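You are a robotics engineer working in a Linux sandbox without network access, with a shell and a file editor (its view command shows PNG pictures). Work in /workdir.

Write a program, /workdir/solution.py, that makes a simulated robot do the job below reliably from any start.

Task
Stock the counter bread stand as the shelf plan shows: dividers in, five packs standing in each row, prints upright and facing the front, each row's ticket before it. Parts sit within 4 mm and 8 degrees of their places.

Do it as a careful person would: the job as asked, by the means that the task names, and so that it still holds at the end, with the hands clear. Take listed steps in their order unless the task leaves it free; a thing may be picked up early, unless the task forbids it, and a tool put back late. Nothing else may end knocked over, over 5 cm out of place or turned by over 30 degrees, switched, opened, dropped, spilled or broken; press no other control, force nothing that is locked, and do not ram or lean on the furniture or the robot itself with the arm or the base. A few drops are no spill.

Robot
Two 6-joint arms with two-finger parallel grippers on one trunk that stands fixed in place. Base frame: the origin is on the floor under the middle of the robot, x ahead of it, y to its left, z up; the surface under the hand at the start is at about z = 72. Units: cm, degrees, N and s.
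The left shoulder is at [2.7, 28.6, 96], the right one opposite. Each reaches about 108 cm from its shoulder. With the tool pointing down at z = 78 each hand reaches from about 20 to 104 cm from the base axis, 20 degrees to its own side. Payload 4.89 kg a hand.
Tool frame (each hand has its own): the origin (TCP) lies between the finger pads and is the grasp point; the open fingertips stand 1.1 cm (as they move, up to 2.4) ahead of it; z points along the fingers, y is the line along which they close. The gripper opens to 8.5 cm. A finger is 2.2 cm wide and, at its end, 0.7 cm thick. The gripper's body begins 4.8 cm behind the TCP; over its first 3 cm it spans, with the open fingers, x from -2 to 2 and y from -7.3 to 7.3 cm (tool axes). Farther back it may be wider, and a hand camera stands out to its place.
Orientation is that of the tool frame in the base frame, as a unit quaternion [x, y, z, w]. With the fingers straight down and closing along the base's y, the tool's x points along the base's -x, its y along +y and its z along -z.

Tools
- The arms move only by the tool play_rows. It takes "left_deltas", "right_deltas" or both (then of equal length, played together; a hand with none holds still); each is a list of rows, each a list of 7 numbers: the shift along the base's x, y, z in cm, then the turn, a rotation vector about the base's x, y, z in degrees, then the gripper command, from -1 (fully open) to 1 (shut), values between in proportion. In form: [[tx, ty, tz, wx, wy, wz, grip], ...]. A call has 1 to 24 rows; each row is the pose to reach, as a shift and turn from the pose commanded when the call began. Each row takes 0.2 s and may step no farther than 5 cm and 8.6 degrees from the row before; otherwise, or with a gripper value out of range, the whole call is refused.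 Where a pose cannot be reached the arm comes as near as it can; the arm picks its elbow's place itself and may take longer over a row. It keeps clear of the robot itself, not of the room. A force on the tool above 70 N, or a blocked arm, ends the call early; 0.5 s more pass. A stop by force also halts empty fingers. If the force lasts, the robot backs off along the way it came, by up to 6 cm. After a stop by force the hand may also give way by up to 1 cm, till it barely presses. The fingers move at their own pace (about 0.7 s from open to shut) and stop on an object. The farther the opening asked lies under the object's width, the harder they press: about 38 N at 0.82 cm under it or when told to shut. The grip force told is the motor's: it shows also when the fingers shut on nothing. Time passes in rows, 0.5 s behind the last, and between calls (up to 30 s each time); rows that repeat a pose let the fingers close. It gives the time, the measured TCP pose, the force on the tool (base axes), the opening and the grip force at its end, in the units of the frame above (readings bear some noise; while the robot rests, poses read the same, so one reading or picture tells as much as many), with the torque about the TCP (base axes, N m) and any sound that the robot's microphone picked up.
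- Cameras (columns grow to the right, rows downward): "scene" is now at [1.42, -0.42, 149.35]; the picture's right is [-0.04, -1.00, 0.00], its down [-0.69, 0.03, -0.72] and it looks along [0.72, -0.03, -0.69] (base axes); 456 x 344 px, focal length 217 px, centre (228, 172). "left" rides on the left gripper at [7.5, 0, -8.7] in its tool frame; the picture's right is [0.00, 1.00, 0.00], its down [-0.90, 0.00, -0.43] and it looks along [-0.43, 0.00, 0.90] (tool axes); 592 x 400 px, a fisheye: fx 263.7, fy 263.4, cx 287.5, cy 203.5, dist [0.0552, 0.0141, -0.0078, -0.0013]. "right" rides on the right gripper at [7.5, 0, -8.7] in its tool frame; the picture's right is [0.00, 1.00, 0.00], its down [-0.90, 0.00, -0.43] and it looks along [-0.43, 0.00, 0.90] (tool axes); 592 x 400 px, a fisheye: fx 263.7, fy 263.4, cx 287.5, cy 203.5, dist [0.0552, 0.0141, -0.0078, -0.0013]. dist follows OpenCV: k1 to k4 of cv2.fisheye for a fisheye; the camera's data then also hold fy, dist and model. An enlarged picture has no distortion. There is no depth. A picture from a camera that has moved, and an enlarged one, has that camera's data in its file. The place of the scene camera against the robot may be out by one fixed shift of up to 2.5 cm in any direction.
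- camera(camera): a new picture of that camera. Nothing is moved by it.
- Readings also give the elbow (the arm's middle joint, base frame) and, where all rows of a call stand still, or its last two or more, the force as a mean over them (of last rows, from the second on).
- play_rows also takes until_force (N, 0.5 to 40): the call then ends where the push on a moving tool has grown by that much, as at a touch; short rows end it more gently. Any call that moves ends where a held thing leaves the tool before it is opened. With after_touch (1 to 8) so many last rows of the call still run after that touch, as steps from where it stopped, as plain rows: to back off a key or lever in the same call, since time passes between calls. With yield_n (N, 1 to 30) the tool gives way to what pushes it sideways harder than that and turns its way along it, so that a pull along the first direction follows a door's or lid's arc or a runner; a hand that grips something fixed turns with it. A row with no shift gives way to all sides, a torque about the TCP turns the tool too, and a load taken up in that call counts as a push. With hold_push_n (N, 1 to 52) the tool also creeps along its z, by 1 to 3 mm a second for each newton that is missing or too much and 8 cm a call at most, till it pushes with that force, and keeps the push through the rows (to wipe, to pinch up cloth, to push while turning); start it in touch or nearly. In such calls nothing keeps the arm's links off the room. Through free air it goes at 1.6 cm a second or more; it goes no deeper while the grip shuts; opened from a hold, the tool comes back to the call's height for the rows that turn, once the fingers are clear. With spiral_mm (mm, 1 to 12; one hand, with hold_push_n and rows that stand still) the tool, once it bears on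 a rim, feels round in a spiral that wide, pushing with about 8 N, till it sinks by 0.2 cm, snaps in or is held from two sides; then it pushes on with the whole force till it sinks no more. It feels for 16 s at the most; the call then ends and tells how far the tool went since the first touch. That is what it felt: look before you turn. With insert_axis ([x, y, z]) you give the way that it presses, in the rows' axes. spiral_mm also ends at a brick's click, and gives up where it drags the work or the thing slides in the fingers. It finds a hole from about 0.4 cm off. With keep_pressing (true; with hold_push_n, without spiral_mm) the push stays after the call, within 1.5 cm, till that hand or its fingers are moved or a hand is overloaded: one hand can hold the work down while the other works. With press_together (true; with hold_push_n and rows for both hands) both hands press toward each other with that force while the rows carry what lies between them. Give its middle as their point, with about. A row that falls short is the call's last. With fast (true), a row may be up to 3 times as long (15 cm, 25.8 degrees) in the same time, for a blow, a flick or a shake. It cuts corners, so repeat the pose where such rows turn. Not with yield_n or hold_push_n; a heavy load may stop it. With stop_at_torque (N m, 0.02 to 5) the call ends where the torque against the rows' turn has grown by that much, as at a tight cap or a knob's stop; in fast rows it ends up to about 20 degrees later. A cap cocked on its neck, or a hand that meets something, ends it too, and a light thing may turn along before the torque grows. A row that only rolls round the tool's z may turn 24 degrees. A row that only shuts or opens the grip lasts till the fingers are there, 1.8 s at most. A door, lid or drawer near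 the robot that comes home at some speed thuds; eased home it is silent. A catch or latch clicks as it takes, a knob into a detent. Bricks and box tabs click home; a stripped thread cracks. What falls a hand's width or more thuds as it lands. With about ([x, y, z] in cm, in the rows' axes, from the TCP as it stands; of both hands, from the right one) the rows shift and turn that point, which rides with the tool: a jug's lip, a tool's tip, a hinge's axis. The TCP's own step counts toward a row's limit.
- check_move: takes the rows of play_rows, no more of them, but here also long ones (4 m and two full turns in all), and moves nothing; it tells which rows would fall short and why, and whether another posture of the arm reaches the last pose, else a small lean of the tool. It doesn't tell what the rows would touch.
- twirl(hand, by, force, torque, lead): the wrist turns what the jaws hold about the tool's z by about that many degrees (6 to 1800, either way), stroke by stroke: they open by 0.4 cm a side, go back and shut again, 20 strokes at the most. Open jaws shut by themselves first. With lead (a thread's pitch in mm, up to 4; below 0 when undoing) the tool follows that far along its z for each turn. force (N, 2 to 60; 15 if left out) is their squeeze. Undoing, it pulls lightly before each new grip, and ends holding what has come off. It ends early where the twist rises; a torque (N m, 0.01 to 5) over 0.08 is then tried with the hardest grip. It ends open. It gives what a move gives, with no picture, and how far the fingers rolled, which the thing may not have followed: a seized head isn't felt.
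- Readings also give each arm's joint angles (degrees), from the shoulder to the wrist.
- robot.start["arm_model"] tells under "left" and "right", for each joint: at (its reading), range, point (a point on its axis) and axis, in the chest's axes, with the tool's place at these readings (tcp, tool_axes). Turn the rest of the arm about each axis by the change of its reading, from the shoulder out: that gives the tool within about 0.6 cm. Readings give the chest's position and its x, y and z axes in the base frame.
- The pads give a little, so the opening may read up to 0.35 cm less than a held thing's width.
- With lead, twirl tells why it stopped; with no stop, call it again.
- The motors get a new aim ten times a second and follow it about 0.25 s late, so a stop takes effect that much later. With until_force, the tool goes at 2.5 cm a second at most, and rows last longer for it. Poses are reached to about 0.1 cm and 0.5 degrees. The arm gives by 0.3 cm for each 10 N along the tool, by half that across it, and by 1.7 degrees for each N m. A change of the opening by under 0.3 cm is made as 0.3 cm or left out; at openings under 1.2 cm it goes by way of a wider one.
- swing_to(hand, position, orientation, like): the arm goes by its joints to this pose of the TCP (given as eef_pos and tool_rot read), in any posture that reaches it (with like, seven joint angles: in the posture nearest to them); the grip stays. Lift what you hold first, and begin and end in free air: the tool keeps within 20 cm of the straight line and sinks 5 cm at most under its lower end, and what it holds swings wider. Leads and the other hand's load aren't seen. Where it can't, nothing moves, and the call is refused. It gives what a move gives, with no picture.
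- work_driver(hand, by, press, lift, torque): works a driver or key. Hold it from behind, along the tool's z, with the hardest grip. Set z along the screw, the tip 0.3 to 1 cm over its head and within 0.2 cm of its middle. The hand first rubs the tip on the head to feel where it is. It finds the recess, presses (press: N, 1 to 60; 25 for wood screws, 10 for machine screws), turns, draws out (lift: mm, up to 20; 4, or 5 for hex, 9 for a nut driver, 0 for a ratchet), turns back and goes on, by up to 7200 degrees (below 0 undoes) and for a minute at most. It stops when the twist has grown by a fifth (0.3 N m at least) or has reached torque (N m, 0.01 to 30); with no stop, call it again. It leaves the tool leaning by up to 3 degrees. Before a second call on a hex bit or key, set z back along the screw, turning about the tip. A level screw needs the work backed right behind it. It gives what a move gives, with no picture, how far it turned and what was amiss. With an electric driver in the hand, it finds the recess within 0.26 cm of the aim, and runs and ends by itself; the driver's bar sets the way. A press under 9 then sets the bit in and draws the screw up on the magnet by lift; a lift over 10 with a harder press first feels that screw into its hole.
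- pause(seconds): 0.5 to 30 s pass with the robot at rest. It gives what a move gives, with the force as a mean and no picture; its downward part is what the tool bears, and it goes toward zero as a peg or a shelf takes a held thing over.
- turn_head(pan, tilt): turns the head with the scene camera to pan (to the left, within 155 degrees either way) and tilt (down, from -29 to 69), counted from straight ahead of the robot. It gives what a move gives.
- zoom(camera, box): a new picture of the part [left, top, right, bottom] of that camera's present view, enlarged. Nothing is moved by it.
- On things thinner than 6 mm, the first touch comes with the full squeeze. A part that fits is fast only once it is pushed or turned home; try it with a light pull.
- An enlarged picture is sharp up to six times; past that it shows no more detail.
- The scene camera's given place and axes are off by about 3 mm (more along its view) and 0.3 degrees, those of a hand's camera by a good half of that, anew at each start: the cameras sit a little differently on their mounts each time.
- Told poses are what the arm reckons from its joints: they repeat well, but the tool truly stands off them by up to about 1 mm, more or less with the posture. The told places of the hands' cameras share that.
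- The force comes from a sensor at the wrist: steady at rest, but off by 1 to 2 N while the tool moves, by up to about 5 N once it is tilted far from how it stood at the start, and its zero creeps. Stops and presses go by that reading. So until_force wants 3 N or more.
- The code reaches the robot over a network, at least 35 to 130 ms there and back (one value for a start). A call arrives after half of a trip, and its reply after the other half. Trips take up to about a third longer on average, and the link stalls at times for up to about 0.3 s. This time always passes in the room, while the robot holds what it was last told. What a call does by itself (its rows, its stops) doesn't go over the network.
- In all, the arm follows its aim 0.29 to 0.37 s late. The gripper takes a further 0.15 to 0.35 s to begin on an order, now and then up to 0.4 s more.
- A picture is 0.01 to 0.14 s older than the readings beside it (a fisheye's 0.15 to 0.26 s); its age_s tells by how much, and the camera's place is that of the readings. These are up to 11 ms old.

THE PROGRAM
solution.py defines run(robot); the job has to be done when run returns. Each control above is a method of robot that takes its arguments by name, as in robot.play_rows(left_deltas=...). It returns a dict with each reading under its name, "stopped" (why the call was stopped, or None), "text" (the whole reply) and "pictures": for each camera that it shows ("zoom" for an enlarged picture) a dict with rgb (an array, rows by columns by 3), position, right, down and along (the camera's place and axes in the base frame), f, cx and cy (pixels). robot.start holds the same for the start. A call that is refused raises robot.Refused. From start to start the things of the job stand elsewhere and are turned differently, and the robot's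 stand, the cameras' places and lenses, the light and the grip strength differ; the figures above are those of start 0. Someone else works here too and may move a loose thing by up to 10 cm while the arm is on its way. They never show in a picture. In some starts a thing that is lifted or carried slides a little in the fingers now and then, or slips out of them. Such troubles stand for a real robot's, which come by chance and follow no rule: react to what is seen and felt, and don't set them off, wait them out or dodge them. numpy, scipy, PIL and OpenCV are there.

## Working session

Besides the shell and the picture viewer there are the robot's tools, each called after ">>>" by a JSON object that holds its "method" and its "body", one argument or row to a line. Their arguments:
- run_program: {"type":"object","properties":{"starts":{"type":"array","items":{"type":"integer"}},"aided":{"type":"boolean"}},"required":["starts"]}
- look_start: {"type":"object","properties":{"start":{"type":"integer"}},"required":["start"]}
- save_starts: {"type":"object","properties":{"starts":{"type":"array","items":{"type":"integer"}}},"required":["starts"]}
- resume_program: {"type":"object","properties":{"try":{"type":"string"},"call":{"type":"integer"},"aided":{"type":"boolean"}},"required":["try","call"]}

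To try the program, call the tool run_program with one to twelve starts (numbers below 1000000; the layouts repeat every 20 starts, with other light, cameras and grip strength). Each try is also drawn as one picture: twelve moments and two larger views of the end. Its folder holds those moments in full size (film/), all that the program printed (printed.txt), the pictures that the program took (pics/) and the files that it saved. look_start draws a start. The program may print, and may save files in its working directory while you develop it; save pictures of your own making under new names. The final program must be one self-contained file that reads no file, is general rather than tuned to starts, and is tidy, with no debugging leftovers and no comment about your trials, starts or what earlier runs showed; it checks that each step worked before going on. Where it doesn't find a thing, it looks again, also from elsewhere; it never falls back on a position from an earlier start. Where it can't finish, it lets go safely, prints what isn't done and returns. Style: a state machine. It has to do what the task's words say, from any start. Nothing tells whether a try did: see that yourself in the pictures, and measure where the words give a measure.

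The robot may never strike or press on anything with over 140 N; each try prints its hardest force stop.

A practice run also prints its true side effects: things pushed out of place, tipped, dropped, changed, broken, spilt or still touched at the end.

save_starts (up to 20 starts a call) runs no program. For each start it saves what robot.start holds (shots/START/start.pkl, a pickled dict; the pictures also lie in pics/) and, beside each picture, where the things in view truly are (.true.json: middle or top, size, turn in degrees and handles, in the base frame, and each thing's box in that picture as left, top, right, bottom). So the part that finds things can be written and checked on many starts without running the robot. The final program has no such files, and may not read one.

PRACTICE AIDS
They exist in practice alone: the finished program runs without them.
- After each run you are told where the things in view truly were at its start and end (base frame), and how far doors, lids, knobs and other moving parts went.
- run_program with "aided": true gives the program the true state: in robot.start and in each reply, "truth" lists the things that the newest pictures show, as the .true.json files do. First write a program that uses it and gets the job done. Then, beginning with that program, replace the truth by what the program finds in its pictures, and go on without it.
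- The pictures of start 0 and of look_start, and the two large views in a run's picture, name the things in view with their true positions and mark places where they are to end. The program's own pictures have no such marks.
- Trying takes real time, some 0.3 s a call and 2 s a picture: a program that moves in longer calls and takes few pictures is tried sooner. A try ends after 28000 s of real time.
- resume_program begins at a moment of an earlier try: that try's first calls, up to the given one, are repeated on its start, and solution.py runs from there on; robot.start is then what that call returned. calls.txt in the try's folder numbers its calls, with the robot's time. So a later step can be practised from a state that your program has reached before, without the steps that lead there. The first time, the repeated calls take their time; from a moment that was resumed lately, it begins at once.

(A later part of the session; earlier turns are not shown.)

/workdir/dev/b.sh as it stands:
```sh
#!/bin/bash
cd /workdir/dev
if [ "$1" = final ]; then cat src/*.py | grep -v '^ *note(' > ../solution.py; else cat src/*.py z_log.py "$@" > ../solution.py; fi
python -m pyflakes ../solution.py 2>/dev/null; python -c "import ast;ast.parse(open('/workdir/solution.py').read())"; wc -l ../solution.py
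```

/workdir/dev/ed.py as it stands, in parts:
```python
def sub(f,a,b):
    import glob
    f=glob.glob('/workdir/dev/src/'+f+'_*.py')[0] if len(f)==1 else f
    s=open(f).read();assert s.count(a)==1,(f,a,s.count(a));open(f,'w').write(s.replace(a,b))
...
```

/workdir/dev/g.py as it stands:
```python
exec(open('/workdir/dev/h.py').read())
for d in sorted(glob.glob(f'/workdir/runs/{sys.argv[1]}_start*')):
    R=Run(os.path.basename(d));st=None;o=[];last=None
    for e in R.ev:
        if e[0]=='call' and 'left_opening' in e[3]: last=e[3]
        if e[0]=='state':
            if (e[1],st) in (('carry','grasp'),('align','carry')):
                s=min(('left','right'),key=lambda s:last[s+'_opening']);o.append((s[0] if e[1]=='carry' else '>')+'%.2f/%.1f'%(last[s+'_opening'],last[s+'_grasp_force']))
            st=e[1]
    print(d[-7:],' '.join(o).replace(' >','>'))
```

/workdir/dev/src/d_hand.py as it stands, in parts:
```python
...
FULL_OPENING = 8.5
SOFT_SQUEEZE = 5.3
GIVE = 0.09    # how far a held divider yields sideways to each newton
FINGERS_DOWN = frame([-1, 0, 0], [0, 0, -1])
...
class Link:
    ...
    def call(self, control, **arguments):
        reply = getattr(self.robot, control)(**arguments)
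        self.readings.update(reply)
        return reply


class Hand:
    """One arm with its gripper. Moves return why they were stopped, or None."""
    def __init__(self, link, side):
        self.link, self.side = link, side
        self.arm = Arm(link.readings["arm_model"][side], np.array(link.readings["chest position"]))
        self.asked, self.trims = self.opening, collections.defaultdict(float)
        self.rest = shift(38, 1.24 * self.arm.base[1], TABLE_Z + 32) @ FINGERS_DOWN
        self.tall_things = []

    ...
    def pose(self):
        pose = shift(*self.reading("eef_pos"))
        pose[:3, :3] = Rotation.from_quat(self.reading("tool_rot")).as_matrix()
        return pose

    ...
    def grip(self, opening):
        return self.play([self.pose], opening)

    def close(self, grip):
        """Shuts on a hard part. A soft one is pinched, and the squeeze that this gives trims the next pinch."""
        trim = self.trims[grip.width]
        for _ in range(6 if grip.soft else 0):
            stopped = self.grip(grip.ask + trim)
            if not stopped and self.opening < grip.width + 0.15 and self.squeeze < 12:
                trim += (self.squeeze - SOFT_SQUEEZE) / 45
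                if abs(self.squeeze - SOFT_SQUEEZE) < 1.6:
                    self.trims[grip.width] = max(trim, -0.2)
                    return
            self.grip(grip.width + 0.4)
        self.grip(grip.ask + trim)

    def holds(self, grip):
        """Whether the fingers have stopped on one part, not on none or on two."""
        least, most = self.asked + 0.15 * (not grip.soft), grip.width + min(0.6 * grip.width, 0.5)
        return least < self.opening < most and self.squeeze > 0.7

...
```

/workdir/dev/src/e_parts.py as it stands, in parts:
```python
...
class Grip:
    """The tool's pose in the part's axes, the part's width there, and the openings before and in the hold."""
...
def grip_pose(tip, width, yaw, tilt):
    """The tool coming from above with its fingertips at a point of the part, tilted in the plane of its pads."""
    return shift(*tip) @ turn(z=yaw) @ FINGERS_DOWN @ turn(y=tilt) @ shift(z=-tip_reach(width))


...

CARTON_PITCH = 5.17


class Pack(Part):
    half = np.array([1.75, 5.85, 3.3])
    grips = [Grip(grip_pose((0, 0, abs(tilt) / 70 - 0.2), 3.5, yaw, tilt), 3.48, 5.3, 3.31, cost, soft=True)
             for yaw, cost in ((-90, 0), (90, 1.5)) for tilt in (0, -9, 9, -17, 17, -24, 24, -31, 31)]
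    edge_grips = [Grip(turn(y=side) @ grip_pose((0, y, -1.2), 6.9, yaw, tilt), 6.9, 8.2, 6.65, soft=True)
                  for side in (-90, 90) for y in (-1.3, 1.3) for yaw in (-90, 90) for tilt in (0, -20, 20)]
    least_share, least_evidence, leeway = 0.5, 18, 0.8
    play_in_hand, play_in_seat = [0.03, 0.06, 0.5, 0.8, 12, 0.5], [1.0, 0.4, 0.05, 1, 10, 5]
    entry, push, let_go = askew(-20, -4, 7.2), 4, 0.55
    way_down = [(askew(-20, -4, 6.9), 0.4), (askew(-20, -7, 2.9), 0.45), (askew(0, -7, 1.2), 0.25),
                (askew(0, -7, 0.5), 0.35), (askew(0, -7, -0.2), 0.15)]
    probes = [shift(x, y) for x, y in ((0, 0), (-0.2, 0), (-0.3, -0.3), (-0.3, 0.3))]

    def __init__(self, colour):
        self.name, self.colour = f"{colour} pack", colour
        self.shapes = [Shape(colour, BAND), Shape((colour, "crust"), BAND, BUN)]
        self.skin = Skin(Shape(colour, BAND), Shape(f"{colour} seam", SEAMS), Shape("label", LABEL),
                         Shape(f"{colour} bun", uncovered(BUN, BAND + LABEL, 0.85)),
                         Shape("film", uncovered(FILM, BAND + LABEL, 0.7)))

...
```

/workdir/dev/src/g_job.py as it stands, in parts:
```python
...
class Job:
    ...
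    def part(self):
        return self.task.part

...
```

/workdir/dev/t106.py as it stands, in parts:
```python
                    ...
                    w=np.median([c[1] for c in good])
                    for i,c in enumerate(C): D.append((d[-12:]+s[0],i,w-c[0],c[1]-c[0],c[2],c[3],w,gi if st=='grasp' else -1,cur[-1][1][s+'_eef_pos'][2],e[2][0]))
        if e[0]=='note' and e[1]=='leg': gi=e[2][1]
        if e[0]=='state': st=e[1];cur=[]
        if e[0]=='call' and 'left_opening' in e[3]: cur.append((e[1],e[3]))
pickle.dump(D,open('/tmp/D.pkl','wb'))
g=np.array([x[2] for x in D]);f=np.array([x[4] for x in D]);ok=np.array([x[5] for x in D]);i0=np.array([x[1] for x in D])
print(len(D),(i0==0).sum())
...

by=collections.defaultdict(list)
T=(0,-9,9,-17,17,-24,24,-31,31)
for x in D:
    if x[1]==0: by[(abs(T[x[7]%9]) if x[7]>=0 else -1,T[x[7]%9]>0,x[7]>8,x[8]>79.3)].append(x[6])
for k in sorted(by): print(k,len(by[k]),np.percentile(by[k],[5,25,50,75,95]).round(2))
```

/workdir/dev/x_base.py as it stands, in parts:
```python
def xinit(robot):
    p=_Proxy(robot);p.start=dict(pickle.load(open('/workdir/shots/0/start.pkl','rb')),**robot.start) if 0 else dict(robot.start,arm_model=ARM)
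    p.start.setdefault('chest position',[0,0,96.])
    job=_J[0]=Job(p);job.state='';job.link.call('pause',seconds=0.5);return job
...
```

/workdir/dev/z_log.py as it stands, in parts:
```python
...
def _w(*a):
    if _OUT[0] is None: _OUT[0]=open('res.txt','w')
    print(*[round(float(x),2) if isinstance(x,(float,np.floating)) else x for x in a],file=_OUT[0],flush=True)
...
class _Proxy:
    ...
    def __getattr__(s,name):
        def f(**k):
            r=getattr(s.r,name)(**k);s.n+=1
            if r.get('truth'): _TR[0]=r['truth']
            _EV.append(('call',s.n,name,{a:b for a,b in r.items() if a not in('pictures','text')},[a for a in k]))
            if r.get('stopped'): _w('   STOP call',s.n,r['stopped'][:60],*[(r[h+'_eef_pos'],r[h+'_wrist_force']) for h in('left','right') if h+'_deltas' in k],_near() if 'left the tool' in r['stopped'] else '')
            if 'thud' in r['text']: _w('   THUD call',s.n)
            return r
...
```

```bash
cd /workdir/dev; python - <<'E'
s=open('t106.py').read()
s=s.replace("        if e[0]=='state': st=e[1];cur=[]","        if e[0]=='note' and e[1]=='part': col=e[2][0][0];lean=np.degrees(np.arctan2(-e[2][2][2,0],e[2][2][2,2]))\n        if e[0]=='state': st=e[1];cur=[]")
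s=s.replace(",e[2][0]))",",e[2][0],col,lean))")
s=s[:s.index("g=np.array")]+'''
by=collections.defaultdict(list)
for x in D:
    if x[1]==0: by[x[0][:-1]].append('%s%s%d'%(x[0][-1].upper(),x[10],round(100*(x[6]-3))))
for k in list(by)[:36]: print(k,' '.join(by[k]))
'''
open('t107.py','w').write(s)
E
python t107.py 036 039 054
```

```text
/036_start62 Lg48 Rg46 Rg51 Rg51 Rg51 Lp48 Lp48 Lp48 Lp48 Lp48 Lb38 Lb43 Lb35 Lb43 Lb38
/036_start65 Rg48 Rg50 Rg48 Rg48 Rg48 Rg58 Rp48 Rp48 Rp48 Lp42 Lp43 Rb41 Lb41 Lb37 Lb41 Lb41
/036_start67 Rg47 Rg47 Rg47 Rg53 Rg60 Rp47 Rp47 Lp47 Lp47 Lp53 Lb44 Lb53 Lb53 Lb47 Lb47
/036_start68 Lg47 Rg47 Rg47 Rg53 Rg47 Lp47 Lp47 Lp44 Lp47 Lp47 Lb42 Lb39 Lb39 Lb39 Lb39
/036_start69 Rg48 Rg48 Rg48 Rg50 Rg48 Rp45 Rp48 Lp48 Lp48 Lp48 Lb35 Lb41 Lb41 Lb35 Lb41
/036_start70 Rg48 Rg48 Rg48 Rg48 Rg60 Rp48 Rp46 Rp48 Lp48 Lp48 Rb38 Lb40 Lb40 Lb40 Lb40
/036_start71 Rg48 Rg48 Rg48 Rg48 Rg48 Rp48 Lp48 Lp48 Lp48 Lp52 Lb42 Lb40 Lb40 Lb40 Lb44
/036_start72 Lg48 Lg48 Rg48 Rg51 Rg48 Lp44 Lp48 Lp48 Lp48 Lp48 Lb40 Lb40 Lb40 Lb37 Lb48
/036_start73 Lg48 Lg48 Rg48 Rg48 Rg51 Lp48 Lp48 Lp48 Lp48 Lp48 Lb35 Lb35 Lb48 Lb48 Lb43
/036_start83 Rg48 Lg48 Rg48 Lg48 Rg48 Lg45 Rg48 Lg48 Rg56 Lg48 Lp48 Lp48 Lp48 Lp48 Lp48 Lb45 Lb41 Lb41 Lb45 Lb45 Lb41
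/036_start84 Rg49 Rg49 Rg49 Rg49 Lg49 Rg49 Lg49 Lp49 Lp49 Lp49 Lp49 Lp49 Lb40 Lb36 Lb36 Lb40 Lb50
039_start103 Rg48 Lg48 Rg48 Lg48 Rg48 Lg48 Rg50 Lg48 Rg48 Lg48 Lp48 Lp48 Lp48 Lp48 Lp48 Lb36 Lb36 Lb41 Lb41 Lb43
039_start104 Rg48 Rg53 Rg48 Rg48 Lg48 Rg48 Lg48 Lp48 Lp48 Lp48 Lp48 Lp48 Lb41 Lb43 Lb43 Lb43 Lb48
/039_start74 Lg48 Rg48 Rg48 Rg51 Rg46 Lp48 Lp48 Lp48 Lp48 Lp48 Lb40 Lb38 Lb40 Lb55 Lb47
/039_start75 Lg49 Rg49 Rg49 Rg58 Rg50 Lp49 Lp49 Lp49 Lp46 Lp49 Lb44 Lb40 Lb44 Lb60 Lb58
/039_start76 Lg49 Rg49 Rg49 Rg49 Rg51 Rp44 Lp46 Lp49 Lp49 Lp49 Lp49 Lb38 Lb38 Lb44 Lb51 Lb56
/039_start77 Lg48 Lg48 Rg48 Rg48 Rg51 Rp48 Rp48 Lp48 Lp48 Lp48 Lb39 Lb36 Lb39 Lb45 Lb48
/039_start78 Rg47 Rg47 Rg53 Rg53 Rg56 Rp47 Lp47 Rp47 Lp42 Lp41 Lp47 Lb41 Lb41 Lb41 Lb41 Lb41
/039_start79 Rg48 Rg48 Rg48 Rg50 Rg51 Rp48 Rp48 Lp44 Lp48 Lp48 Lb40 Lb36 Lb36 Lb40 Lb36
/039_start80 Rg49 Rg49 Rg49 Rg51 Rg60 Rp49 Rp49 Lp46 Lp49 Lp49 Lb35 Lb46 Lb38 Lb38 Lb46
/039_start81 Lg49 Rg49 Rg49 Rg44 Rg50 Rp49 Rp49 Lp49 Rp49 Lp49 Lp44 Rb36 Lb44 Lb40 Lb44 Lb54
/039_start82 Lg48 Rg51 Rg48 Rg51 Rg55 Lp48 Lp48 Lp48 Lp48 Lp48 Lb42 Lb42 Lb44 Lb48 Lb53
/039_start85 Rg48 Rg48 Rg48 Rg48 Rg48 Rp48 Rp48 Rp48 Lp44 Lp48 Rb44 Lb42 Lb48 Lb44 Lb53
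s/054_start0 Rg48 Rg48 Rg48 Rg48 Rg51 Rg57 Rp48 Rp48 Lp48 Lp48 Lp48 Lb39 Lb45 Lb48 Lb51 Lb48
s/054_start1 Lg46 Rp46 Rp46 Lp46 Rp46 Lp43 Lp46 Rb40 Lb37 Lb53 Lb53 Lb56 Rb46 Lb46 Rp43
/054_start10 Rg48 Rg48 Rg48 Rg48 Rg48 Rp48 Rp43 Rp43 Lp48 Lp48 Rb41 Lb37 Lb37 Lb37 Lb42
/054_start11 Rg48 Rg51 Rg48 Rg48 Rg48 Rg48 Rp48 Lp48 Lp44 Lp48 Lp54 Lp48 Lb38 Lb40 Lb40 Lb48 Lb48
/054_start12 Lg47 Lg47 Rg47 Rg47 Rg47 Lp44 Lp47 Lp44 Lp47 Lp47 Lb42 Lb40 Lb40 Lb40 Lb54
/054_start14 Lg48 Rg48 Rg48 Rg48 Rg51 Lp48 Lp48 Lp48 Lp48 Lp48 Lb41 Lb41 Lb41 Lb43 Lb51
s/054_start3 Rg47 Lg47 Rg47 Lg47 Rg45 Lg47 Rg47 Lg47 Rg47 Lg44 Lg47 Lp43 Lp47 Lp47 Lp45 Lp43 Lp47 Lb40 Lb40 Lb37 Lb40 Lb37
s/054_start4 Rg48 Rg48 Rg48 Rg48 Lg48 Rg48 Lg48 Lp48 Lp48 Lp48 Lp48 Lp48 Lb42 Lb43 Lb36 Lb43 Lb53
s/054_start5 Rg48 Rg48 Rg48 Rg48 Rg48 Rp48 Rp48 Rp48 Lp42 Lp48 Rb45 Lb45 Lb39 Lb45 Lb45
s/054_start6 Rg48 Rg48 Rg48 Rg48 Rg52 Rg48 Rp48 Rp48 Lp44 Lp48 Rp58 Lp48 Lb42 Lb40 Lb40 Lb40 Lb40
s/054_start8 Lg48 Rg46 Rg48 Rg48 Rg44 Lp48 Lp48 Lp48 Lp48 Lp48 Lb42 Lb40 Lb36 Lb44 Lb36 Rp44 Rp48
s/054_start9 Rg47 Rg47 Rg53 Rg47 Rg51 Rp47 Rp47 Lp47 Lp47 Lp47 Lb39 Lb39 Lb51 Lb43 Lb51
```

```bash
cd /workdir/dev; for r in 036 039 054; do python g.py $r; done | tr ' ' '\n' | grep -E '^[lr]3\.(5[2-9]|6)' | tr '\n' ' '
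```

```text
l3.53/6.3>3.53/6.4 l3.53/6.6>3.47/6.7 l3.53/6.6>3.53/6.3 r3.53/5.1>3.53/5.6 r3.52/4.8>3.52/5.0 r3.64/2.9>3.64/3.2 l3.52/4.2>3.52/3.7 r3.56/6.4>3.56/6.7 r3.53/4.7>3.53/4.6 l3.59/6.5>3.59/5.9 r3.60/5.8>3.60/6.3 l3.68/9.5>3.64/8.0 l3.60/6.8>3.60/7.0 l3.56/4.9>3.56/5.2 r3.53/4.4>3.49/3.7 r3.64/6.2>3.64/7.0 l3.56/6.5>3.56/6.2 r3.59/14.9>3.63/5.6 l3.55/6.1>3.55/6.4 l3.55/6.1>3.51/6.2 l3.56/5.7>3.56/5.7 l3.53/5.8>3.53/6.0 l3.56/5.8 l3.56/5.6>3.56/6.3 l3.69/7.6>3.69/6.6 l3.60/6.2>3.60/6.5 r3.60/6.1>3.56/5.9 r3.55/5.3>3.55/5.2 
```

```bash
cd /workdir/dev; cat > x15.py <<'E'
_near=lambda:""
def run(robot):
    job=xinit(robot);h=min(job.hands,key=lambda h:h.pose[2,3]);P=h.pose
    def rows(ops,**k):
        r=job.link.call('play_rows',**{h.side+'_deltas':[[0,0,0,0,0,0,float(1-2*o/8.5)] for i,o in enumerate(ops)]},**k);return '%.2f/%.1f%s%s'%(h.opening,h.squeeze,'!' if r['stopped'] else '',r.get('heard',''))
    for A in (3.35,3.2,3.1,3.0,2.9,2.8,2.7,2.6,2.5,2.3,2.0):
        rows([3.88]);a=rows([A]);b=rows([A]*15);o=[]
        for i in range(3): rows([3.88]);o.append(rows([3.36]))
        _w(A,a,b,'then light:',*o)
        if 'crack' in a+b: break
E
./b.sh x_base.py x15.py
```

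```text
2103 ../solution.py
```

>>> {"method": "resume_program", "body": {
  "try": "054_start3",
  "call": 109,
  "aided": true
}}

```text
start 3: the program ran to its end; ended at 416 s after 100 calls; force stops 0; side effects: row soft roll is still touched; picture: runs/061_start3/film.png
truly, at the start (base frame, cm): counter bread stand middle [82.2, 1.1, 76.0], turned 170.0 degrees; row divider middle [79.6, -39.9, 75.3], turned -81.0 degrees; row divider middle [80.1, -43.4, 75.3], turned -81.0 degrees; fresh soft roll pack middle [67.1, -25.4, 75.7], turned -87.0 degrees; fresh soft roll pack middle [72.3, -25.1, 75.7], turned -87.0 degrees; fresh soft roll pack middle [77.4, -24.8, 75.7], turned -87.0 degrees; fresh soft roll pack middle [82.6, -24.4, 75.7], turned -87.0 degrees; fresh soft roll pack middle [87.7, -24.1, 75.7], turned -87.0 degrees; soft roll ticket middle [98.0, -35.5, 75.0], turned -123.0 degrees; fresh milk roll pack middle [73.0, 43.0, 75.7], turned -91.0 degrees; fresh milk roll pack middle [78.2, 42.9, 75.7], turned -92.0 degrees; fresh milk roll pack middle [83.4, 42.8, 75.7], turned -91.0 degrees; fresh milk roll pack middle [88.6, 42.7, 75.7], turned -91.0 degrees; fresh milk roll pack middle [93.7, 42.6, 75.7], turned -92.0 degrees; milk roll ticket middle [106.3, -22.7, 75.0], turned -123.0 degrees; fresh bean roll pack middle [72.7, 30.5, 75.7], turned -91.0 degrees
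truly, at the end (base frame, cm): counter bread stand middle [82.2, 1.1, 76.0], turned 170.0 degrees; row divider middle [88.1, -1.9, 76.9], turned -10.0 degrees; row divider middle [75.6, 0.3, 76.9], turned 170.0 degrees; fresh soft roll pack middle [71.2, 9.8, 77.7], turned 167.0 degrees; fresh soft roll pack middle [72.1, -25.1, 75.7], turned -87.0 degrees; fresh soft roll pack middle [77.3, -24.8, 75.7], turned -87.0 degrees; fresh soft roll pack middle [82.5, -24.5, 75.7], turned -87.0 degrees; fresh soft roll pack middle [87.6, -24.1, 75.7], turned -88.0 degrees; soft roll ticket middle [98.0, -35.5, 75.0], turned -123.0 degrees; fresh milk roll pack middle [73.0, 43.0, 75.7], turned -91.0 degrees; fresh milk roll pack middle [78.2, 42.9, 75.7], turned -92.0 degrees; fresh milk roll pack middle [83.4, 42.8, 75.7], turned -91.0 degrees; fresh milk roll pack middle [88.6, 42.7, 75.7], turned -91.0 degrees; fresh milk roll pack middle [93.7, 42.6, 75.7], turned -92.0 degrees; milk roll ticket middle [106.3, -22.7, 75.0], turned -123.0 degrees; fresh bean roll pack middle [72.7, 30.5, 75.7], turned -91.0 degrees
```

```bash
cd /workdir/dev; grep -v STOP ../runs/061_start3/res.txt
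```

```text
3.35 3.43/1.4 3.43/1.7 then light: 3.43/0.3 3.40/2.1 3.43/2.0
3.2 3.37/7.7 3.37/8.0 then light: 3.43/0.3 3.43/0.4 3.40/1.6
3.1 3.37/9.9 3.37/10.1 then light: 3.43/1.0 3.43/0.4 3.40/1.5
3.0 3.37/13.2 3.37/13.8 then light: 3.43/2.2 3.43/1.2 3.40/2.3
2.9 3.33/20.7 3.33/20.4 then light: 3.43/0.1 3.40/1.5 3.43/1.0
2.8 3.33/24.6 3.33/23.7 then light: 3.43/0.6 3.40/2.2 3.43/1.5
2.7 3.33/30.8 3.33/31.4 then light: 3.43/1.0 3.43/1.3 3.43/2.0
2.6 3.33/35.4 3.33/35.0 then light: 3.43/1.5 3.43/0.6 3.43/2.5
2.5 3.33/36.0 3.33/35.5 then light: 3.43/1.9 3.43/0.5 3.43/1.9
2.3 3.33/32.7 3.33/32.0 then light: 3.43/1.1 3.43/2.8 3.43/1.3
2.0 3.33/36.6 3.33/37.2 then light: 3.43/1.9 3.43/3.0 3.43/0.5
```

```bash
cd /workdir/dev
cat ed.py; PYTHONPATH=. python - <<'E'
from ed import sub, between
sub('d','''        self.asked, self.trims = self.opening, collections.defaultdict(float)
''','''        self.asked = self.opening
''')
sub('d','''SOFT_SQUEEZE = 5.3
''','''PINCH = 0.22   # how far under a soft part's width the fingers are asked to go; with less they don't hold steady
''')
s=open('src/d_hand.py').read()
a=s.index('    def close(self, grip):');b=s.index('    def holds(self, grip):')
s=s[:a]+'''    def close(self, grip):
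        """Shuts on a hard part. A soft one is pinched, and anew till the squeeze is both light and steady."""
        ask = grip.ask
        for _ in range(4 if grip.soft else 0):
            stopped, depth = self.grip(ask), self.opening - ask
            if not stopped and 10 * depth - 1 < self.squeeze < 55 * depth + 3:
                if depth > 0.16 and 3.8 < self.squeeze < 8.5:
                    return
                ask += (self.squeeze - 6.5) / 40 if depth > 0.16 else depth - PINCH
            self.grip(grip.width + 0.4)
        self.grip(ask)

'''+s[b:]
open('src/d_hand.py','w').write(s)
sub('e','''    grips = [Grip(grip_pose((0, 0, abs(tilt) / 70 - 0.2), 3.5, yaw, tilt), 3.48, 5.3, 3.31, cost, soft=True)
             for yaw, cost in ((-90, 0), (90, 1.5)) for tilt in (0, -9, 9, -17, 17, -24, 24, -31, 31)]
''','')
sub('e','''        self.name, self.colour = f"{colour} pack", colour
''','''        self.name, self.colour = f"{colour} pack", colour
        ask = THICKNESS[colour] - PINCH
        self.grips = [Grip(grip_pose((0, 0, abs(tilt) / 70 - 0.2), 3.5, yaw, tilt), 3.48, 5.3, ask, cost, soft=True)
                      for yaw, cost in ((-90, 0), (90, 1.5)) for tilt in (0, -9, 9, -17, 17, -24, 24, -31, 31)]
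''')
sub('e','''CARTON_PITCH = 5.17
''','''CARTON_PITCH = 5.17
THICKNESS = {"green": 3.48, "blue": 3.40, "pink": 3.47}
''')
E
grep -n "COLOURS =" src/*.py; cat x_drop.py x13.py; cat t99.py t97.py
```

```text
def sub(f,a,b):
    import glob
    f=glob.glob('/workdir/dev/src/'+f+'_*.py')[0] if len(f)==1 else f
    s=open(f).read();assert s.count(a)==1,(f,a,s.count(a));open(f,'w').write(s.replace(a,b))
def between(f,a,b,new):
    import glob
    s=open(glob.glob('/workdir/dev/src/'+f+'_*.py')[0]).read();i=s.index(a);j=s.index(b,i);sub(f,s[i:j],new)
src/b_shapes.py:126:COLOURS = ("green", "blue", "pink")

# ---- DEV: injected drops
_RNG=[None];_PLAN=[None]
def _plan(job):
    if _PLAN[0] is None:
        r=_RNG[0]=np.random.default_rng(int(job.link.robot.start['pictures']['scene']['rgb'].sum())+SEED)
        _PLAN[0]=WHEN(r);_w('   dropplan',_PLAN[0])
    return _PLAN[0]
AT=lambda r,L:r.uniform(1,12) if r.random()<.6 else r.uniform(10,25)
_carry=Job.carry
def _dcarry(self):
    k=20-len(self.todo)
    if k not in _plan(self): return _carry(self)
    _PLAN[0].remove(k);r=_RNG[0];hand=self.hand
    hand.go(shift(z=3)@hand.pose,1)
    def play(poses,opening=None,**o):
        d=np.cumsum([apart(a,b)[0] for a,b in zip([hand.pose]+poses,poses)])
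        at=AT(r,d[-1])
        j=min(int(np.searchsorted(d,at)),20);origin=hand.pose;g=[1-2*x/FULL_OPENING for x in(hand.asked,self.leg.grip.width+.9)]
        rows=[[*(p-origin)[:3,3].tolist(),*untwist(p@inverse(origin))[3:].tolist(),g[i>=j]] for i,p in enumerate((poses+poses[-1:]*3)[:j+3])]
        self.link.call('play_rows',**{hand.side+'_deltas':rows});self.link.call('pause',seconds=1);hand.grip(hand.asked);_w('   DROP',at,d[-1]);return 'x'
    hand.play=lambda *a,**k:(hand.__dict__.pop('play'),play(*a,**k))[1]
    hand.travel(self.lookout())
    return self.lost
Job.carry=_dcarry
SEED=9
WHEN=lambda r:[3+5*k+2+int(r.integers(5)) for k in range(3)]
AT=lambda r,L:r.uniform(.55*L,1.05*L)
_tasks=Counter.tasks
Counter.tasks=lambda s:_tasks(s)[:17]
Job.VISITS=12
__name__='x';exec(open('/workdir/dev/t97.py').read())
def one(a):
    run,i=a;job,V=job_at(run,i);S=job.counter.stand;pl=job.planner();l0=pl.first_leg(job.seen,job.crowd,job.failures);t=time.time()
    h,tool,w=pl.way_out(job.seen,job.crowd,[]);t=time.time()-t;l=pl.first_leg(w@job.seen,job.crowd,job.failures);P=inverse(S)@job.seen
    print(run,i,job.part.name,P[:3,3].round(1),round(heading(P)),'now %.0f/%.0f'%(l0.cost,l0.touches),'->',(S[:3,:3].T@w[:3,3])[:2].round(1),'%.0f/%.0f'%(l.cost,l.touches),'%.0fs'%t,flush=True)
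one((sys.argv[1],int(sys.argv[2])))
# offline: rebuild the job at a traced view and list the planner's options
exec(open('/workdir/dev/h.py').read())
class FakeRobot:
    def __init__(s,st): s.start=st
def job_at(run,i):
    R=Run(run);st=pickle.load(open(sorted(glob.glob('/workdir/shots/*/start.pkl'))[0],'rb'));job=Job(FakeRobot(st));c=job.counter
    V=[R.view(j) for j in(i-2,i-1,i)];c.stand=V[-1].stand;c.order=COLOURS;T=c.tasks()
    name,share,P=[x[1] for x in R.notes(i) if x[0]=='part'][0]
    done=collections.Counter()
    for l in open(glob.glob(f'/workdir/runs/{run}/res.txt')[0]):
        if l.startswith('tick_off'): done[' '.join(w for w in l.split()[1:3] if not w.isdigit())]+=1
        if l.split()==['view',str(i)]: break
    for t in T:
        if done[t.part.name]>0: done[t.part.name]-=1;c.placed.append(t)
        elif job.todo or t.part.name==name: job.todo.append(t)
    job.seen=job.part.right_way_up(P,V);job.crowd=job.crowd_round(job.seen,V);return job,V
if __name__=='__main__':
    job,V=job_at(sys.argv[1],int(sys.argv[2]));pl=job.planner();part=job.part;source=job.seen;crowd=job.crowd;S=job.counter.stand
    leg=pl.first_leg(source,crowd,job.failures);print(leg.cost,leg.touches,len(pl.holds([part.as_gripped(source)],part.edge_grips,.6)))
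    top=part.body(source)[:,2].max()-source[2,3]
    for angle in range(0,360,30):
        spot=frame(source[:3,part.half.argmax()],UP,source[:3,3])@turn(z=angle)@shift(x=-part.half[2]/2)
        holds={h:c+count_inside(crowd,gripper_boxes(shift(z=top)@spot@h[1].pose,0.0))/6 for h,c in pl.holds([shift(z=top)@spot],FINGERTIPS,.6).items()}
        o=[]
        for d in(3,6,9,12):
            m=part.as_gripped(shift(*(d*spot[:3,0]))@source);o.append('b%d c%d h%d'%(count_inside(crowd,[part.box(m)]),part.cramped(m,crowd),len(pl.holds([m],part.edge_grips,.6))))
        print(round(heading(inverse(S)@spot)),round(min(holds.values(),default=99),1),*o,sep=' | ')
```

```bash
cd /workdir/dev; PYTHONPATH=. python - <<'E'
from ed import sub
sub('d','''        self.readings.update(reply)
        return reply
''','''        self.readings.update(reply)
        if "crack" in reply.get("heard", ""):
            print("Trouble: something was heard to crack.")
        return reply
''')
sub('z_log.py',"[a for a in k]))","[a for a in k],[v[-1][6] for a,v in k.items() if 'deltas' in a]))")
E
./b.sh x_drop.py x13.py
```

```text
2121 ../solution.py
```

>>> {"method": "run_program", "body": {
  "starts": [2,3,4,5,9,12],
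  "aided": true
}}

```text
start 2: the program ran to its end; ended at 1580 s after 636 calls; force stops 0; side effects: none; picture: runs/062_start2/film.png
truly, at the start (base frame, cm): counter bread stand middle [71.9, 0.8, 76.0], turned -93.0 degrees; row divider middle [71.8, -44.5, 75.3], turned -78.0 degrees; row divider middle [72.5, -48.0, 75.3], turned -78.0 degrees; fresh soft roll pack middle [59.1, -28.6, 75.7], turned -96.0 degrees; fresh soft roll pack middle [64.3, -29.1, 75.7], turned -95.0 degrees; fresh soft roll pack middle [69.5, -29.5, 75.7], turned -95.0 degrees; fresh soft roll pack middle [74.6, -30.0, 75.7], turned -96.0 degrees; fresh soft roll pack middle [79.7, -30.4, 75.7], turned -96.0 degrees; soft roll ticket middle [89.2, -46.0, 75.0], turned -92.0 degrees; fresh milk roll pack middle [73.2, 46.4, 75.7], turned -102.0 degrees; fresh milk roll pack middle [78.3, 45.4, 75.7], turned -102.0 degrees; fresh milk roll pack middle [83.4, 44.3, 75.7], turned -102.0 degrees; fresh milk roll pack middle [88.5, 43.3, 75.7], turned -102.0 degrees; fresh milk roll pack middle [93.5, 42.3, 75.7], turned -103.0 degrees; milk roll ticket middle [89.7, -30.8, 75.0], turned -92.0 degrees; fresh bean roll pack middle [70.7, 34.2, 75.7], turned -102.0 degrees
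truly, at the end (base frame, cm): counter bread stand middle [71.9, 0.8, 76.0], turned -93.0 degrees; row divider middle [74.1, 6.9, 76.9], turned -93.0 degrees; row divider middle [73.4, -5.6, 76.9], turned -93.0 degrees; fresh soft roll pack middle [81.3, 12.7, 77.7], turned -94.0 degrees; fresh soft roll pack middle [77.7, 12.8, 77.7], turned -93.0 degrees; fresh soft roll pack middle [74.1, 13.1, 77.7], turned -92.0 degrees; fresh soft roll pack middle [70.5, 13.4, 77.7], turned -93.0 degrees; fresh soft roll pack middle [66.9, 13.5, 77.7], turned -92.0 degrees; soft roll ticket middle [89.2, -46.0, 75.0], turned -92.0 degrees; fresh milk roll pack middle [80.5, 0.3, 77.7], turned -93.0 degrees; fresh milk roll pack middle [77.0, 0.5, 77.7], turned -92.0 degrees; fresh milk roll pack middle [73.4, 0.7, 77.7], turned -92.0 degrees; fresh milk roll pack middle [69.8, 0.8, 77.7], turned -91.0 degrees; fresh milk roll pack middle [66.2, 1.1, 77.7], turned -92.0 degrees; milk roll ticket middle [89.7, -30.8, 75.0], turned -92.0 degrees; fresh bean roll pack middle [79.8, -12.3, 77.7], turned -93.0 degrees
The stand is stocked.

start 3: the program ran to its end; ended at 2256 s after 816 calls; force stops 0; side effects: none; picture: runs/062_start3/film.png
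truly, at the start (base frame, cm): counter bread stand middle [82.2, 1.1, 76.0], turned 170.0 degrees; row divider middle [79.6, -39.9, 75.3], turned -81.0 degrees; row divider middle [80.1, -43.4, 75.3], turned -81.0 degrees; fresh soft roll pack middle [67.1, -25.4, 75.7], turned -87.0 degrees; fresh soft roll pack middle [72.3, -25.1, 75.7], turned -87.0 degrees; fresh soft roll pack middle [77.4, -24.8, 75.7], turned -87.0 degrees; fresh soft roll pack middle [82.6, -24.4, 75.7], turned -87.0 degrees; fresh soft roll pack middle [87.7, -24.1, 75.7], turned -87.0 degrees; soft roll ticket middle [98.0, -35.5, 75.0], turned -123.0 degrees; fresh milk roll pack middle [73.0, 43.0, 75.7], turned -91.0 degrees; fresh milk roll pack middle [78.2, 42.9, 75.7], turned -92.0 degrees; fresh milk roll pack middle [83.4, 42.8, 75.7], turned -91.0 degrees; fresh milk roll pack middle [88.6, 42.7, 75.7], turned -91.0 degrees; fresh milk roll pack middle [93.7, 42.6, 75.7], turned -92.0 degrees; milk roll ticket middle [106.3, -22.7, 75.0], turned -123.0 degrees; fresh bean roll pack middle [72.7, 30.5, 75.7], turned -91.0 degrees
truly, at the end (base frame, cm): counter bread stand middle [82.2, 1.1, 76.0], turned 170.0 degrees; row divider middle [88.0, -1.9, 76.9], turned -10.0 degrees; row divider middle [75.7, 0.3, 76.9], turned 170.0 degrees; fresh soft roll pack middle [93.4, -9.6, 77.7], turned 172.0 degrees; fresh soft roll pack middle [93.7, -6.1, 77.7], turned 170.0 degrees; fresh soft roll pack middle [94.4, -2.6, 77.7], turned 170.0 degrees; fresh soft roll pack middle [95.1, 0.9, 77.7], turned 169.0 degrees; fresh soft roll pack middle [95.7, 4.5, 77.7], turned 169.0 degrees; soft roll ticket middle [98.0, -35.5, 75.0], turned -123.0 degrees; fresh milk roll pack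 middle [80.9, -7.5, 77.7], turned 170.0 degrees; fresh milk roll pack middle [81.5, -3.9, 77.7], turned 172.0 degrees; fresh milk roll pack middle [82.1, -0.3, 77.7], turned 172.0 degrees; fresh milk roll pack middle [74.5, 20.1, 73.7], turned 176.0 degrees; fresh milk roll pack middle [93.4, 48.1, 75.7], turned -96.0 degrees; milk roll ticket middle [106.3, -22.7, 75.0], turned -123.0 degrees; fresh bean roll pack middle [68.6, -5.4, 77.7], turned 169.0 degrees
Trouble: no hand can bring the pink pack to its place.
Trouble: the step 'approach' does not succeed.
Not done: pink pack, blue pack, blue pack.

start 4: the program ran to its end; ended at 1671 s after 702 calls; force stops 0; side effects: none; picture: runs/062_start4/film.png
truly, at the start (base frame, cm): counter bread stand middle [78.3, -0.5, 76.0], turned -171.0 degrees; row divider middle [71.1, -39.1, 75.3], turned -118.0 degrees; row divider middle [69.4, -42.3, 75.3], turned -118.0 degrees; fresh soft roll pack middle [60.6, -24.9, 75.7], turned -90.0 degrees; fresh soft roll pack middle [65.8, -24.8, 75.7], turned -90.0 degrees; fresh soft roll pack middle [71.0, -24.7, 75.7], turned -90.0 degrees; fresh soft roll pack middle [76.2, -24.7, 75.7], turned -90.0 degrees; fresh soft roll pack middle [81.3, -24.6, 75.7], turned -90.0 degrees; soft roll ticket middle [95.4, -38.7, 75.0], turned -86.0 degrees; fresh milk roll pack middle [71.6, 41.9, 75.7], turned -82.0 degrees; fresh milk roll pack middle [76.8, 42.7, 75.7], turned -82.0 degrees; fresh milk roll pack middle [81.9, 43.4, 75.7], turned -82.0 degrees; fresh milk roll pack middle [87.0, 44.2, 75.7], turned -82.0 degrees; fresh milk roll pack middle [92.1, 44.9, 75.7], turned -83.0 degrees; milk roll ticket middle [94.3, -23.6, 75.0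], turned -86.0 degrees; fresh bean roll pack middle [73.4, 29.5, 75.7], turned -82.0 degrees
truly, at the end (base frame, cm): counter bread stand middle [78.3, -0.5, 76.0], turned -171.0 degrees; row divider middle [84.8, -1.3, 76.9], turned -171.0 degrees; row divider middle [72.4, -3.3, 76.9], turned -171.0 degrees; fresh soft roll pack middle [92.2, -7.0, 77.6], turned -169.0 degrees; fresh soft roll pack middle [91.8, -3.3, 77.6], turned -169.0 degrees; fresh soft roll pack middle [91.0, 0.3, 77.6], turned -171.0 degrees; fresh soft roll pack middle [90.5, 3.8, 77.7], turned -172.0 degrees; fresh soft roll pack middle [89.8, 7.3, 77.7], turned -171.0 degrees; soft roll ticket middle [95.4, -38.7, 75.0], turned -86.0 degrees; fresh milk roll pack middle [79.7, -9.0, 77.7], turned -171.0 degrees; fresh milk roll pack middle [79.1, -5.4, 77.7], turned -170.0 degrees; fresh milk roll pack middle [78.4, -1.9, 77.7], turned -169.0 degrees; fresh milk roll pack middle [78.0, 1.8, 77.7], turned -169.0 degrees; fresh milk roll pack middle [77.6, 5.3, 77.7], turned -169.0 degrees; milk roll ticket middle [94.3, -23.6, 75.0], turned -86.0 degrees; fresh bean roll pack middle [67.2, -11.1, 77.7], turned -172.0 degrees
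The stand is stocked.

start 5: the program ran to its end; ended at 1440 s after 598 calls; force stops 0; side effects: none; picture: runs/062_start5/film.png
truly, at the start (base frame, cm): counter bread stand middle [69.8, -16.0, 76.0], turned -89.0 degrees; row divider middle [68.3, -59.9, 75.3], turned -97.0 degrees; row divider middle [67.8, -63.5, 75.3], turned -97.0 degrees; fresh soft roll pack middle [57.2, -45.5, 75.7], turned -89.0 degrees; fresh soft roll pack middle [62.4, -45.4, 75.7], turned -89.0 degrees; fresh soft roll pack middle [67.6, -45.3, 75.7], turned -89.0 degrees; fresh soft roll pack middle [72.8, -45.2, 75.7], turned -89.0 degrees; fresh soft roll pack middle [77.9, -45.1, 75.7], turned -90.0 degrees; soft roll ticket middle [91.4, -56.3, 75.0], turned -117.0 degrees; fresh milk roll pack middle [58.0, 25.9, 75.7], turned -67.0 degrees; fresh milk roll pack middle [62.8, 28.0, 75.7], turned -67.0 degrees; fresh milk roll pack middle [67.6, 30.0, 75.7], turned -67.0 degrees; fresh milk roll pack middle [72.4, 32.1, 75.7], turned -67.0 degrees; fresh milk roll pack middle [77.1, 34.1, 75.7], turned -68.0 degrees; milk roll ticket middle [98.3, -42.8, 75.0], turned -117.0 degrees; fresh bean roll pack middle [62.9, 14.4, 75.7], turned -67.0 degrees
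truly, at the end (base frame, cm): counter bread stand middle [69.8, -16.0, 76.0], turned -89.0 degrees; row divider middle [71.6, -9.6, 76.9], turned -89.0 degrees; row divider middle [71.8, -22.2, 76.9], turned -89.0 degrees; fresh soft roll pack middle [78.3, -3.2, 77.7], turned -89.0 degrees; fresh soft roll pack middle [74.7, -3.3, 77.7], turned -88.0 degrees; fresh soft roll pack middle [71.1, -3.4, 77.7], turned -88.0 degrees; fresh soft roll pack middle [67.5, -3.1, 77.7], turned -88.0 degrees; fresh soft roll pack middle [63.9, -3.6, 77.7], turned -87.0 degrees; soft roll ticket middle [91.4, -56.3, 75.0], turned -117.0 degrees; fresh milk roll pack middle [78.5, -15.7, 77.7], turned -90.0 degrees; fresh milk roll pack middle [74.9, -15.9, 77.7], turned -87.0 degrees; fresh milk roll pack middle [71.4, -15.9, 77.7], turned -88.0 degrees; fresh milk roll pack middle [67.8, -15.8, 77.7], turned -90.0 degrees; fresh milk roll pack middle [64.0, -16.1, 77.7], turned -88.0 degrees; milk roll ticket middle [98.3, -42.8, 75.0], turned -117.0 degrees; fresh bean roll pack middle [78.7, -28.4, 77.7], turned -89.0 degrees
The stand is stocked.

start 9: the program ran to its end; ended at 2147 s after 787 calls; force stops 0; side effects: none; picture: runs/062_start9/film.png
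truly, at the start (base frame, cm): counter bread stand middle [71.9, -9.7, 76.0], turned -97.0 degrees; row divider middle [64.6, -49.4, 75.3], turned -100.0 degrees; row divider middle [63.9, -52.9, 75.3], turned -100.0 degrees; fresh soft roll pack middle [52.5, -39.0, 75.7], turned -91.0 degrees; fresh soft roll pack middle [57.7, -39.1, 75.7], turned -91.0 degrees; fresh soft roll pack middle [62.9, -39.2, 75.7], turned -91.0 degrees; fresh soft roll pack middle [68.1, -39.2, 75.7], turned -91.0 degrees; fresh soft roll pack middle [73.2, -39.3, 75.7], turned -92.0 degrees; soft roll ticket middle [92.3, -51.2, 75.0], turned -71.0 degrees; fresh milk roll pack middle [63.7, 32.5, 75.7], turned -81.0 degrees; fresh milk roll pack middle [68.8, 33.3, 75.7], turned -81.0 degrees; fresh milk roll pack middle [73.9, 34.1, 75.7], turned -81.0 degrees; fresh milk roll pack middle [79.1, 34.9, 75.7], turned -81.0 degrees; fresh milk roll pack middle [84.1, 35.8, 75.7], turned -82.0 degrees; milk roll ticket middle [87.3, -36.9, 75.0], turned -71.0 degrees; fresh bean roll pack middle [65.6, 20.1, 75.7], turned -81.0 degrees
truly, at the end (base frame, cm): counter bread stand middle [71.8, -9.8, 76.0], turned -97.0 degrees; row divider middle [74.5, -3.8, 76.9], turned -97.0 degrees; row divider middle [72.9, -16.3, 76.9], turned -97.0 degrees; fresh soft roll pack middle [82.1, 1.7, 77.7], turned -97.0 degrees; fresh soft roll pack middle [78.5, 2.1, 77.7], turned -97.0 degrees; fresh soft roll pack middle [74.9, 2.4, 77.7], turned -97.0 degrees; fresh soft roll pack middle [71.4, 2.9, 77.7], turned -97.0 degrees; fresh soft roll pack middle [67.8, 3.4, 77.7], turned -97.0 degrees; soft roll ticket middle [92.3, -51.2, 75.0], turned -71.0 degrees; fresh milk roll pack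 middle [80.5, -10.9, 77.7], turned -97.0 degrees; fresh milk roll pack middle [76.9, -10.4, 77.7], turned -96.0 degrees; fresh milk roll pack middle [67.0, -9.4, 76.1], turned -97.0 degrees; fresh milk roll pack middle [77.9, 34.7, 75.7], turned -83.0 degrees; fresh milk roll pack middle [82.9, 35.4, 75.7], turned -83.0 degrees; milk roll ticket middle [87.3, -36.9, 75.0], turned -71.0 degrees; fresh bean roll pack middle [78.9, -23.5, 77.7], turned -98.0 degrees
Trouble: the step 'approach' does not succeed.
Not done: blue pack, blue pack, blue pack.

start 12: the program ran to its end; ended at 1476 s after 610 calls; force stops 0; side effects: none; picture: runs/062_start12/film.png
truly, at the start (base frame, cm): counter bread stand middle [76.5, 1.0, 76.0], turned -90.0 degrees; row divider middle [71.3, -41.3, 75.3], turned -108.0 degrees; row divider middle [70.2, -44.8, 75.3], turned -108.0 degrees; fresh soft roll pack middle [58.0, -26.3, 75.7], turned -96.0 degrees; fresh soft roll pack middle [63.2, -26.9, 75.7], turned -96.0 degrees; fresh soft roll pack middle [68.4, -27.4, 75.7], turned -96.0 degrees; fresh soft roll pack middle [73.5, -27.9, 75.7], turned -96.0 degrees; fresh soft roll pack middle [78.6, -28.4, 75.7], turned -97.0 degrees; soft roll ticket middle [86.6, -42.1, 75.0], turned -96.0 degrees; fresh milk roll pack middle [65.0, 42.2, 75.7], turned -72.0 degrees; fresh milk roll pack middle [69.9, 43.8, 75.7], turned -72.0 degrees; fresh milk roll pack middle [74.9, 45.4, 75.7], turned -72.0 degrees; fresh milk roll pack middle [79.8, 47.1, 75.7], turned -72.0 degrees; fresh milk roll pack middle [84.6, 48.7, 75.7], turned -72.0 degrees; milk roll ticket middle [88.2, -27.0, 75.0], turned -96.0 degrees; fresh bean roll pack middle [68.9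, 30.3, 75.7], turned -72.0 degrees
truly, at the end (base frame, cm): counter bread stand middle [76.5, 1.0, 76.0], turned -90.0 degrees; row divider middle [78.4, 7.3, 76.9], turned -90.0 degrees; row divider middle [78.4, -5.3, 76.9], turned -90.0 degrees; fresh soft roll pack middle [85.2, 13.6, 77.7], turned -90.0 degrees; fresh soft roll pack middle [81.6, 13.5, 77.7], turned -90.0 degrees; fresh soft roll pack middle [77.6, 13.6, 77.5], turned -89.0 degrees; fresh soft roll pack middle [73.7, 13.6, 77.7], turned -88.0 degrees; fresh soft roll pack middle [70.2, 13.7, 77.7], turned -90.0 degrees; soft roll ticket middle [86.6, -42.1, 75.0], turned -96.0 degrees; fresh milk roll pack middle [85.2, 1.0, 77.7], turned -90.0 degrees; fresh milk roll pack middle [81.6, 1.0, 77.7], turned -90.0 degrees; fresh milk roll pack middle [78.0, 1.0, 77.7], turned -91.0 degrees; fresh milk roll pack middle [74.3, 1.0, 77.7], turned -88.0 degrees; fresh milk roll pack middle [70.7, 1.1, 77.7], turned -88.0 degrees; milk roll ticket middle [88.2, -27.0, 75.0], turned -96.0 degrees; fresh bean roll pack middle [85.2, -11.7, 77.7], turned -90.0 degrees
The stand is stocked.
```

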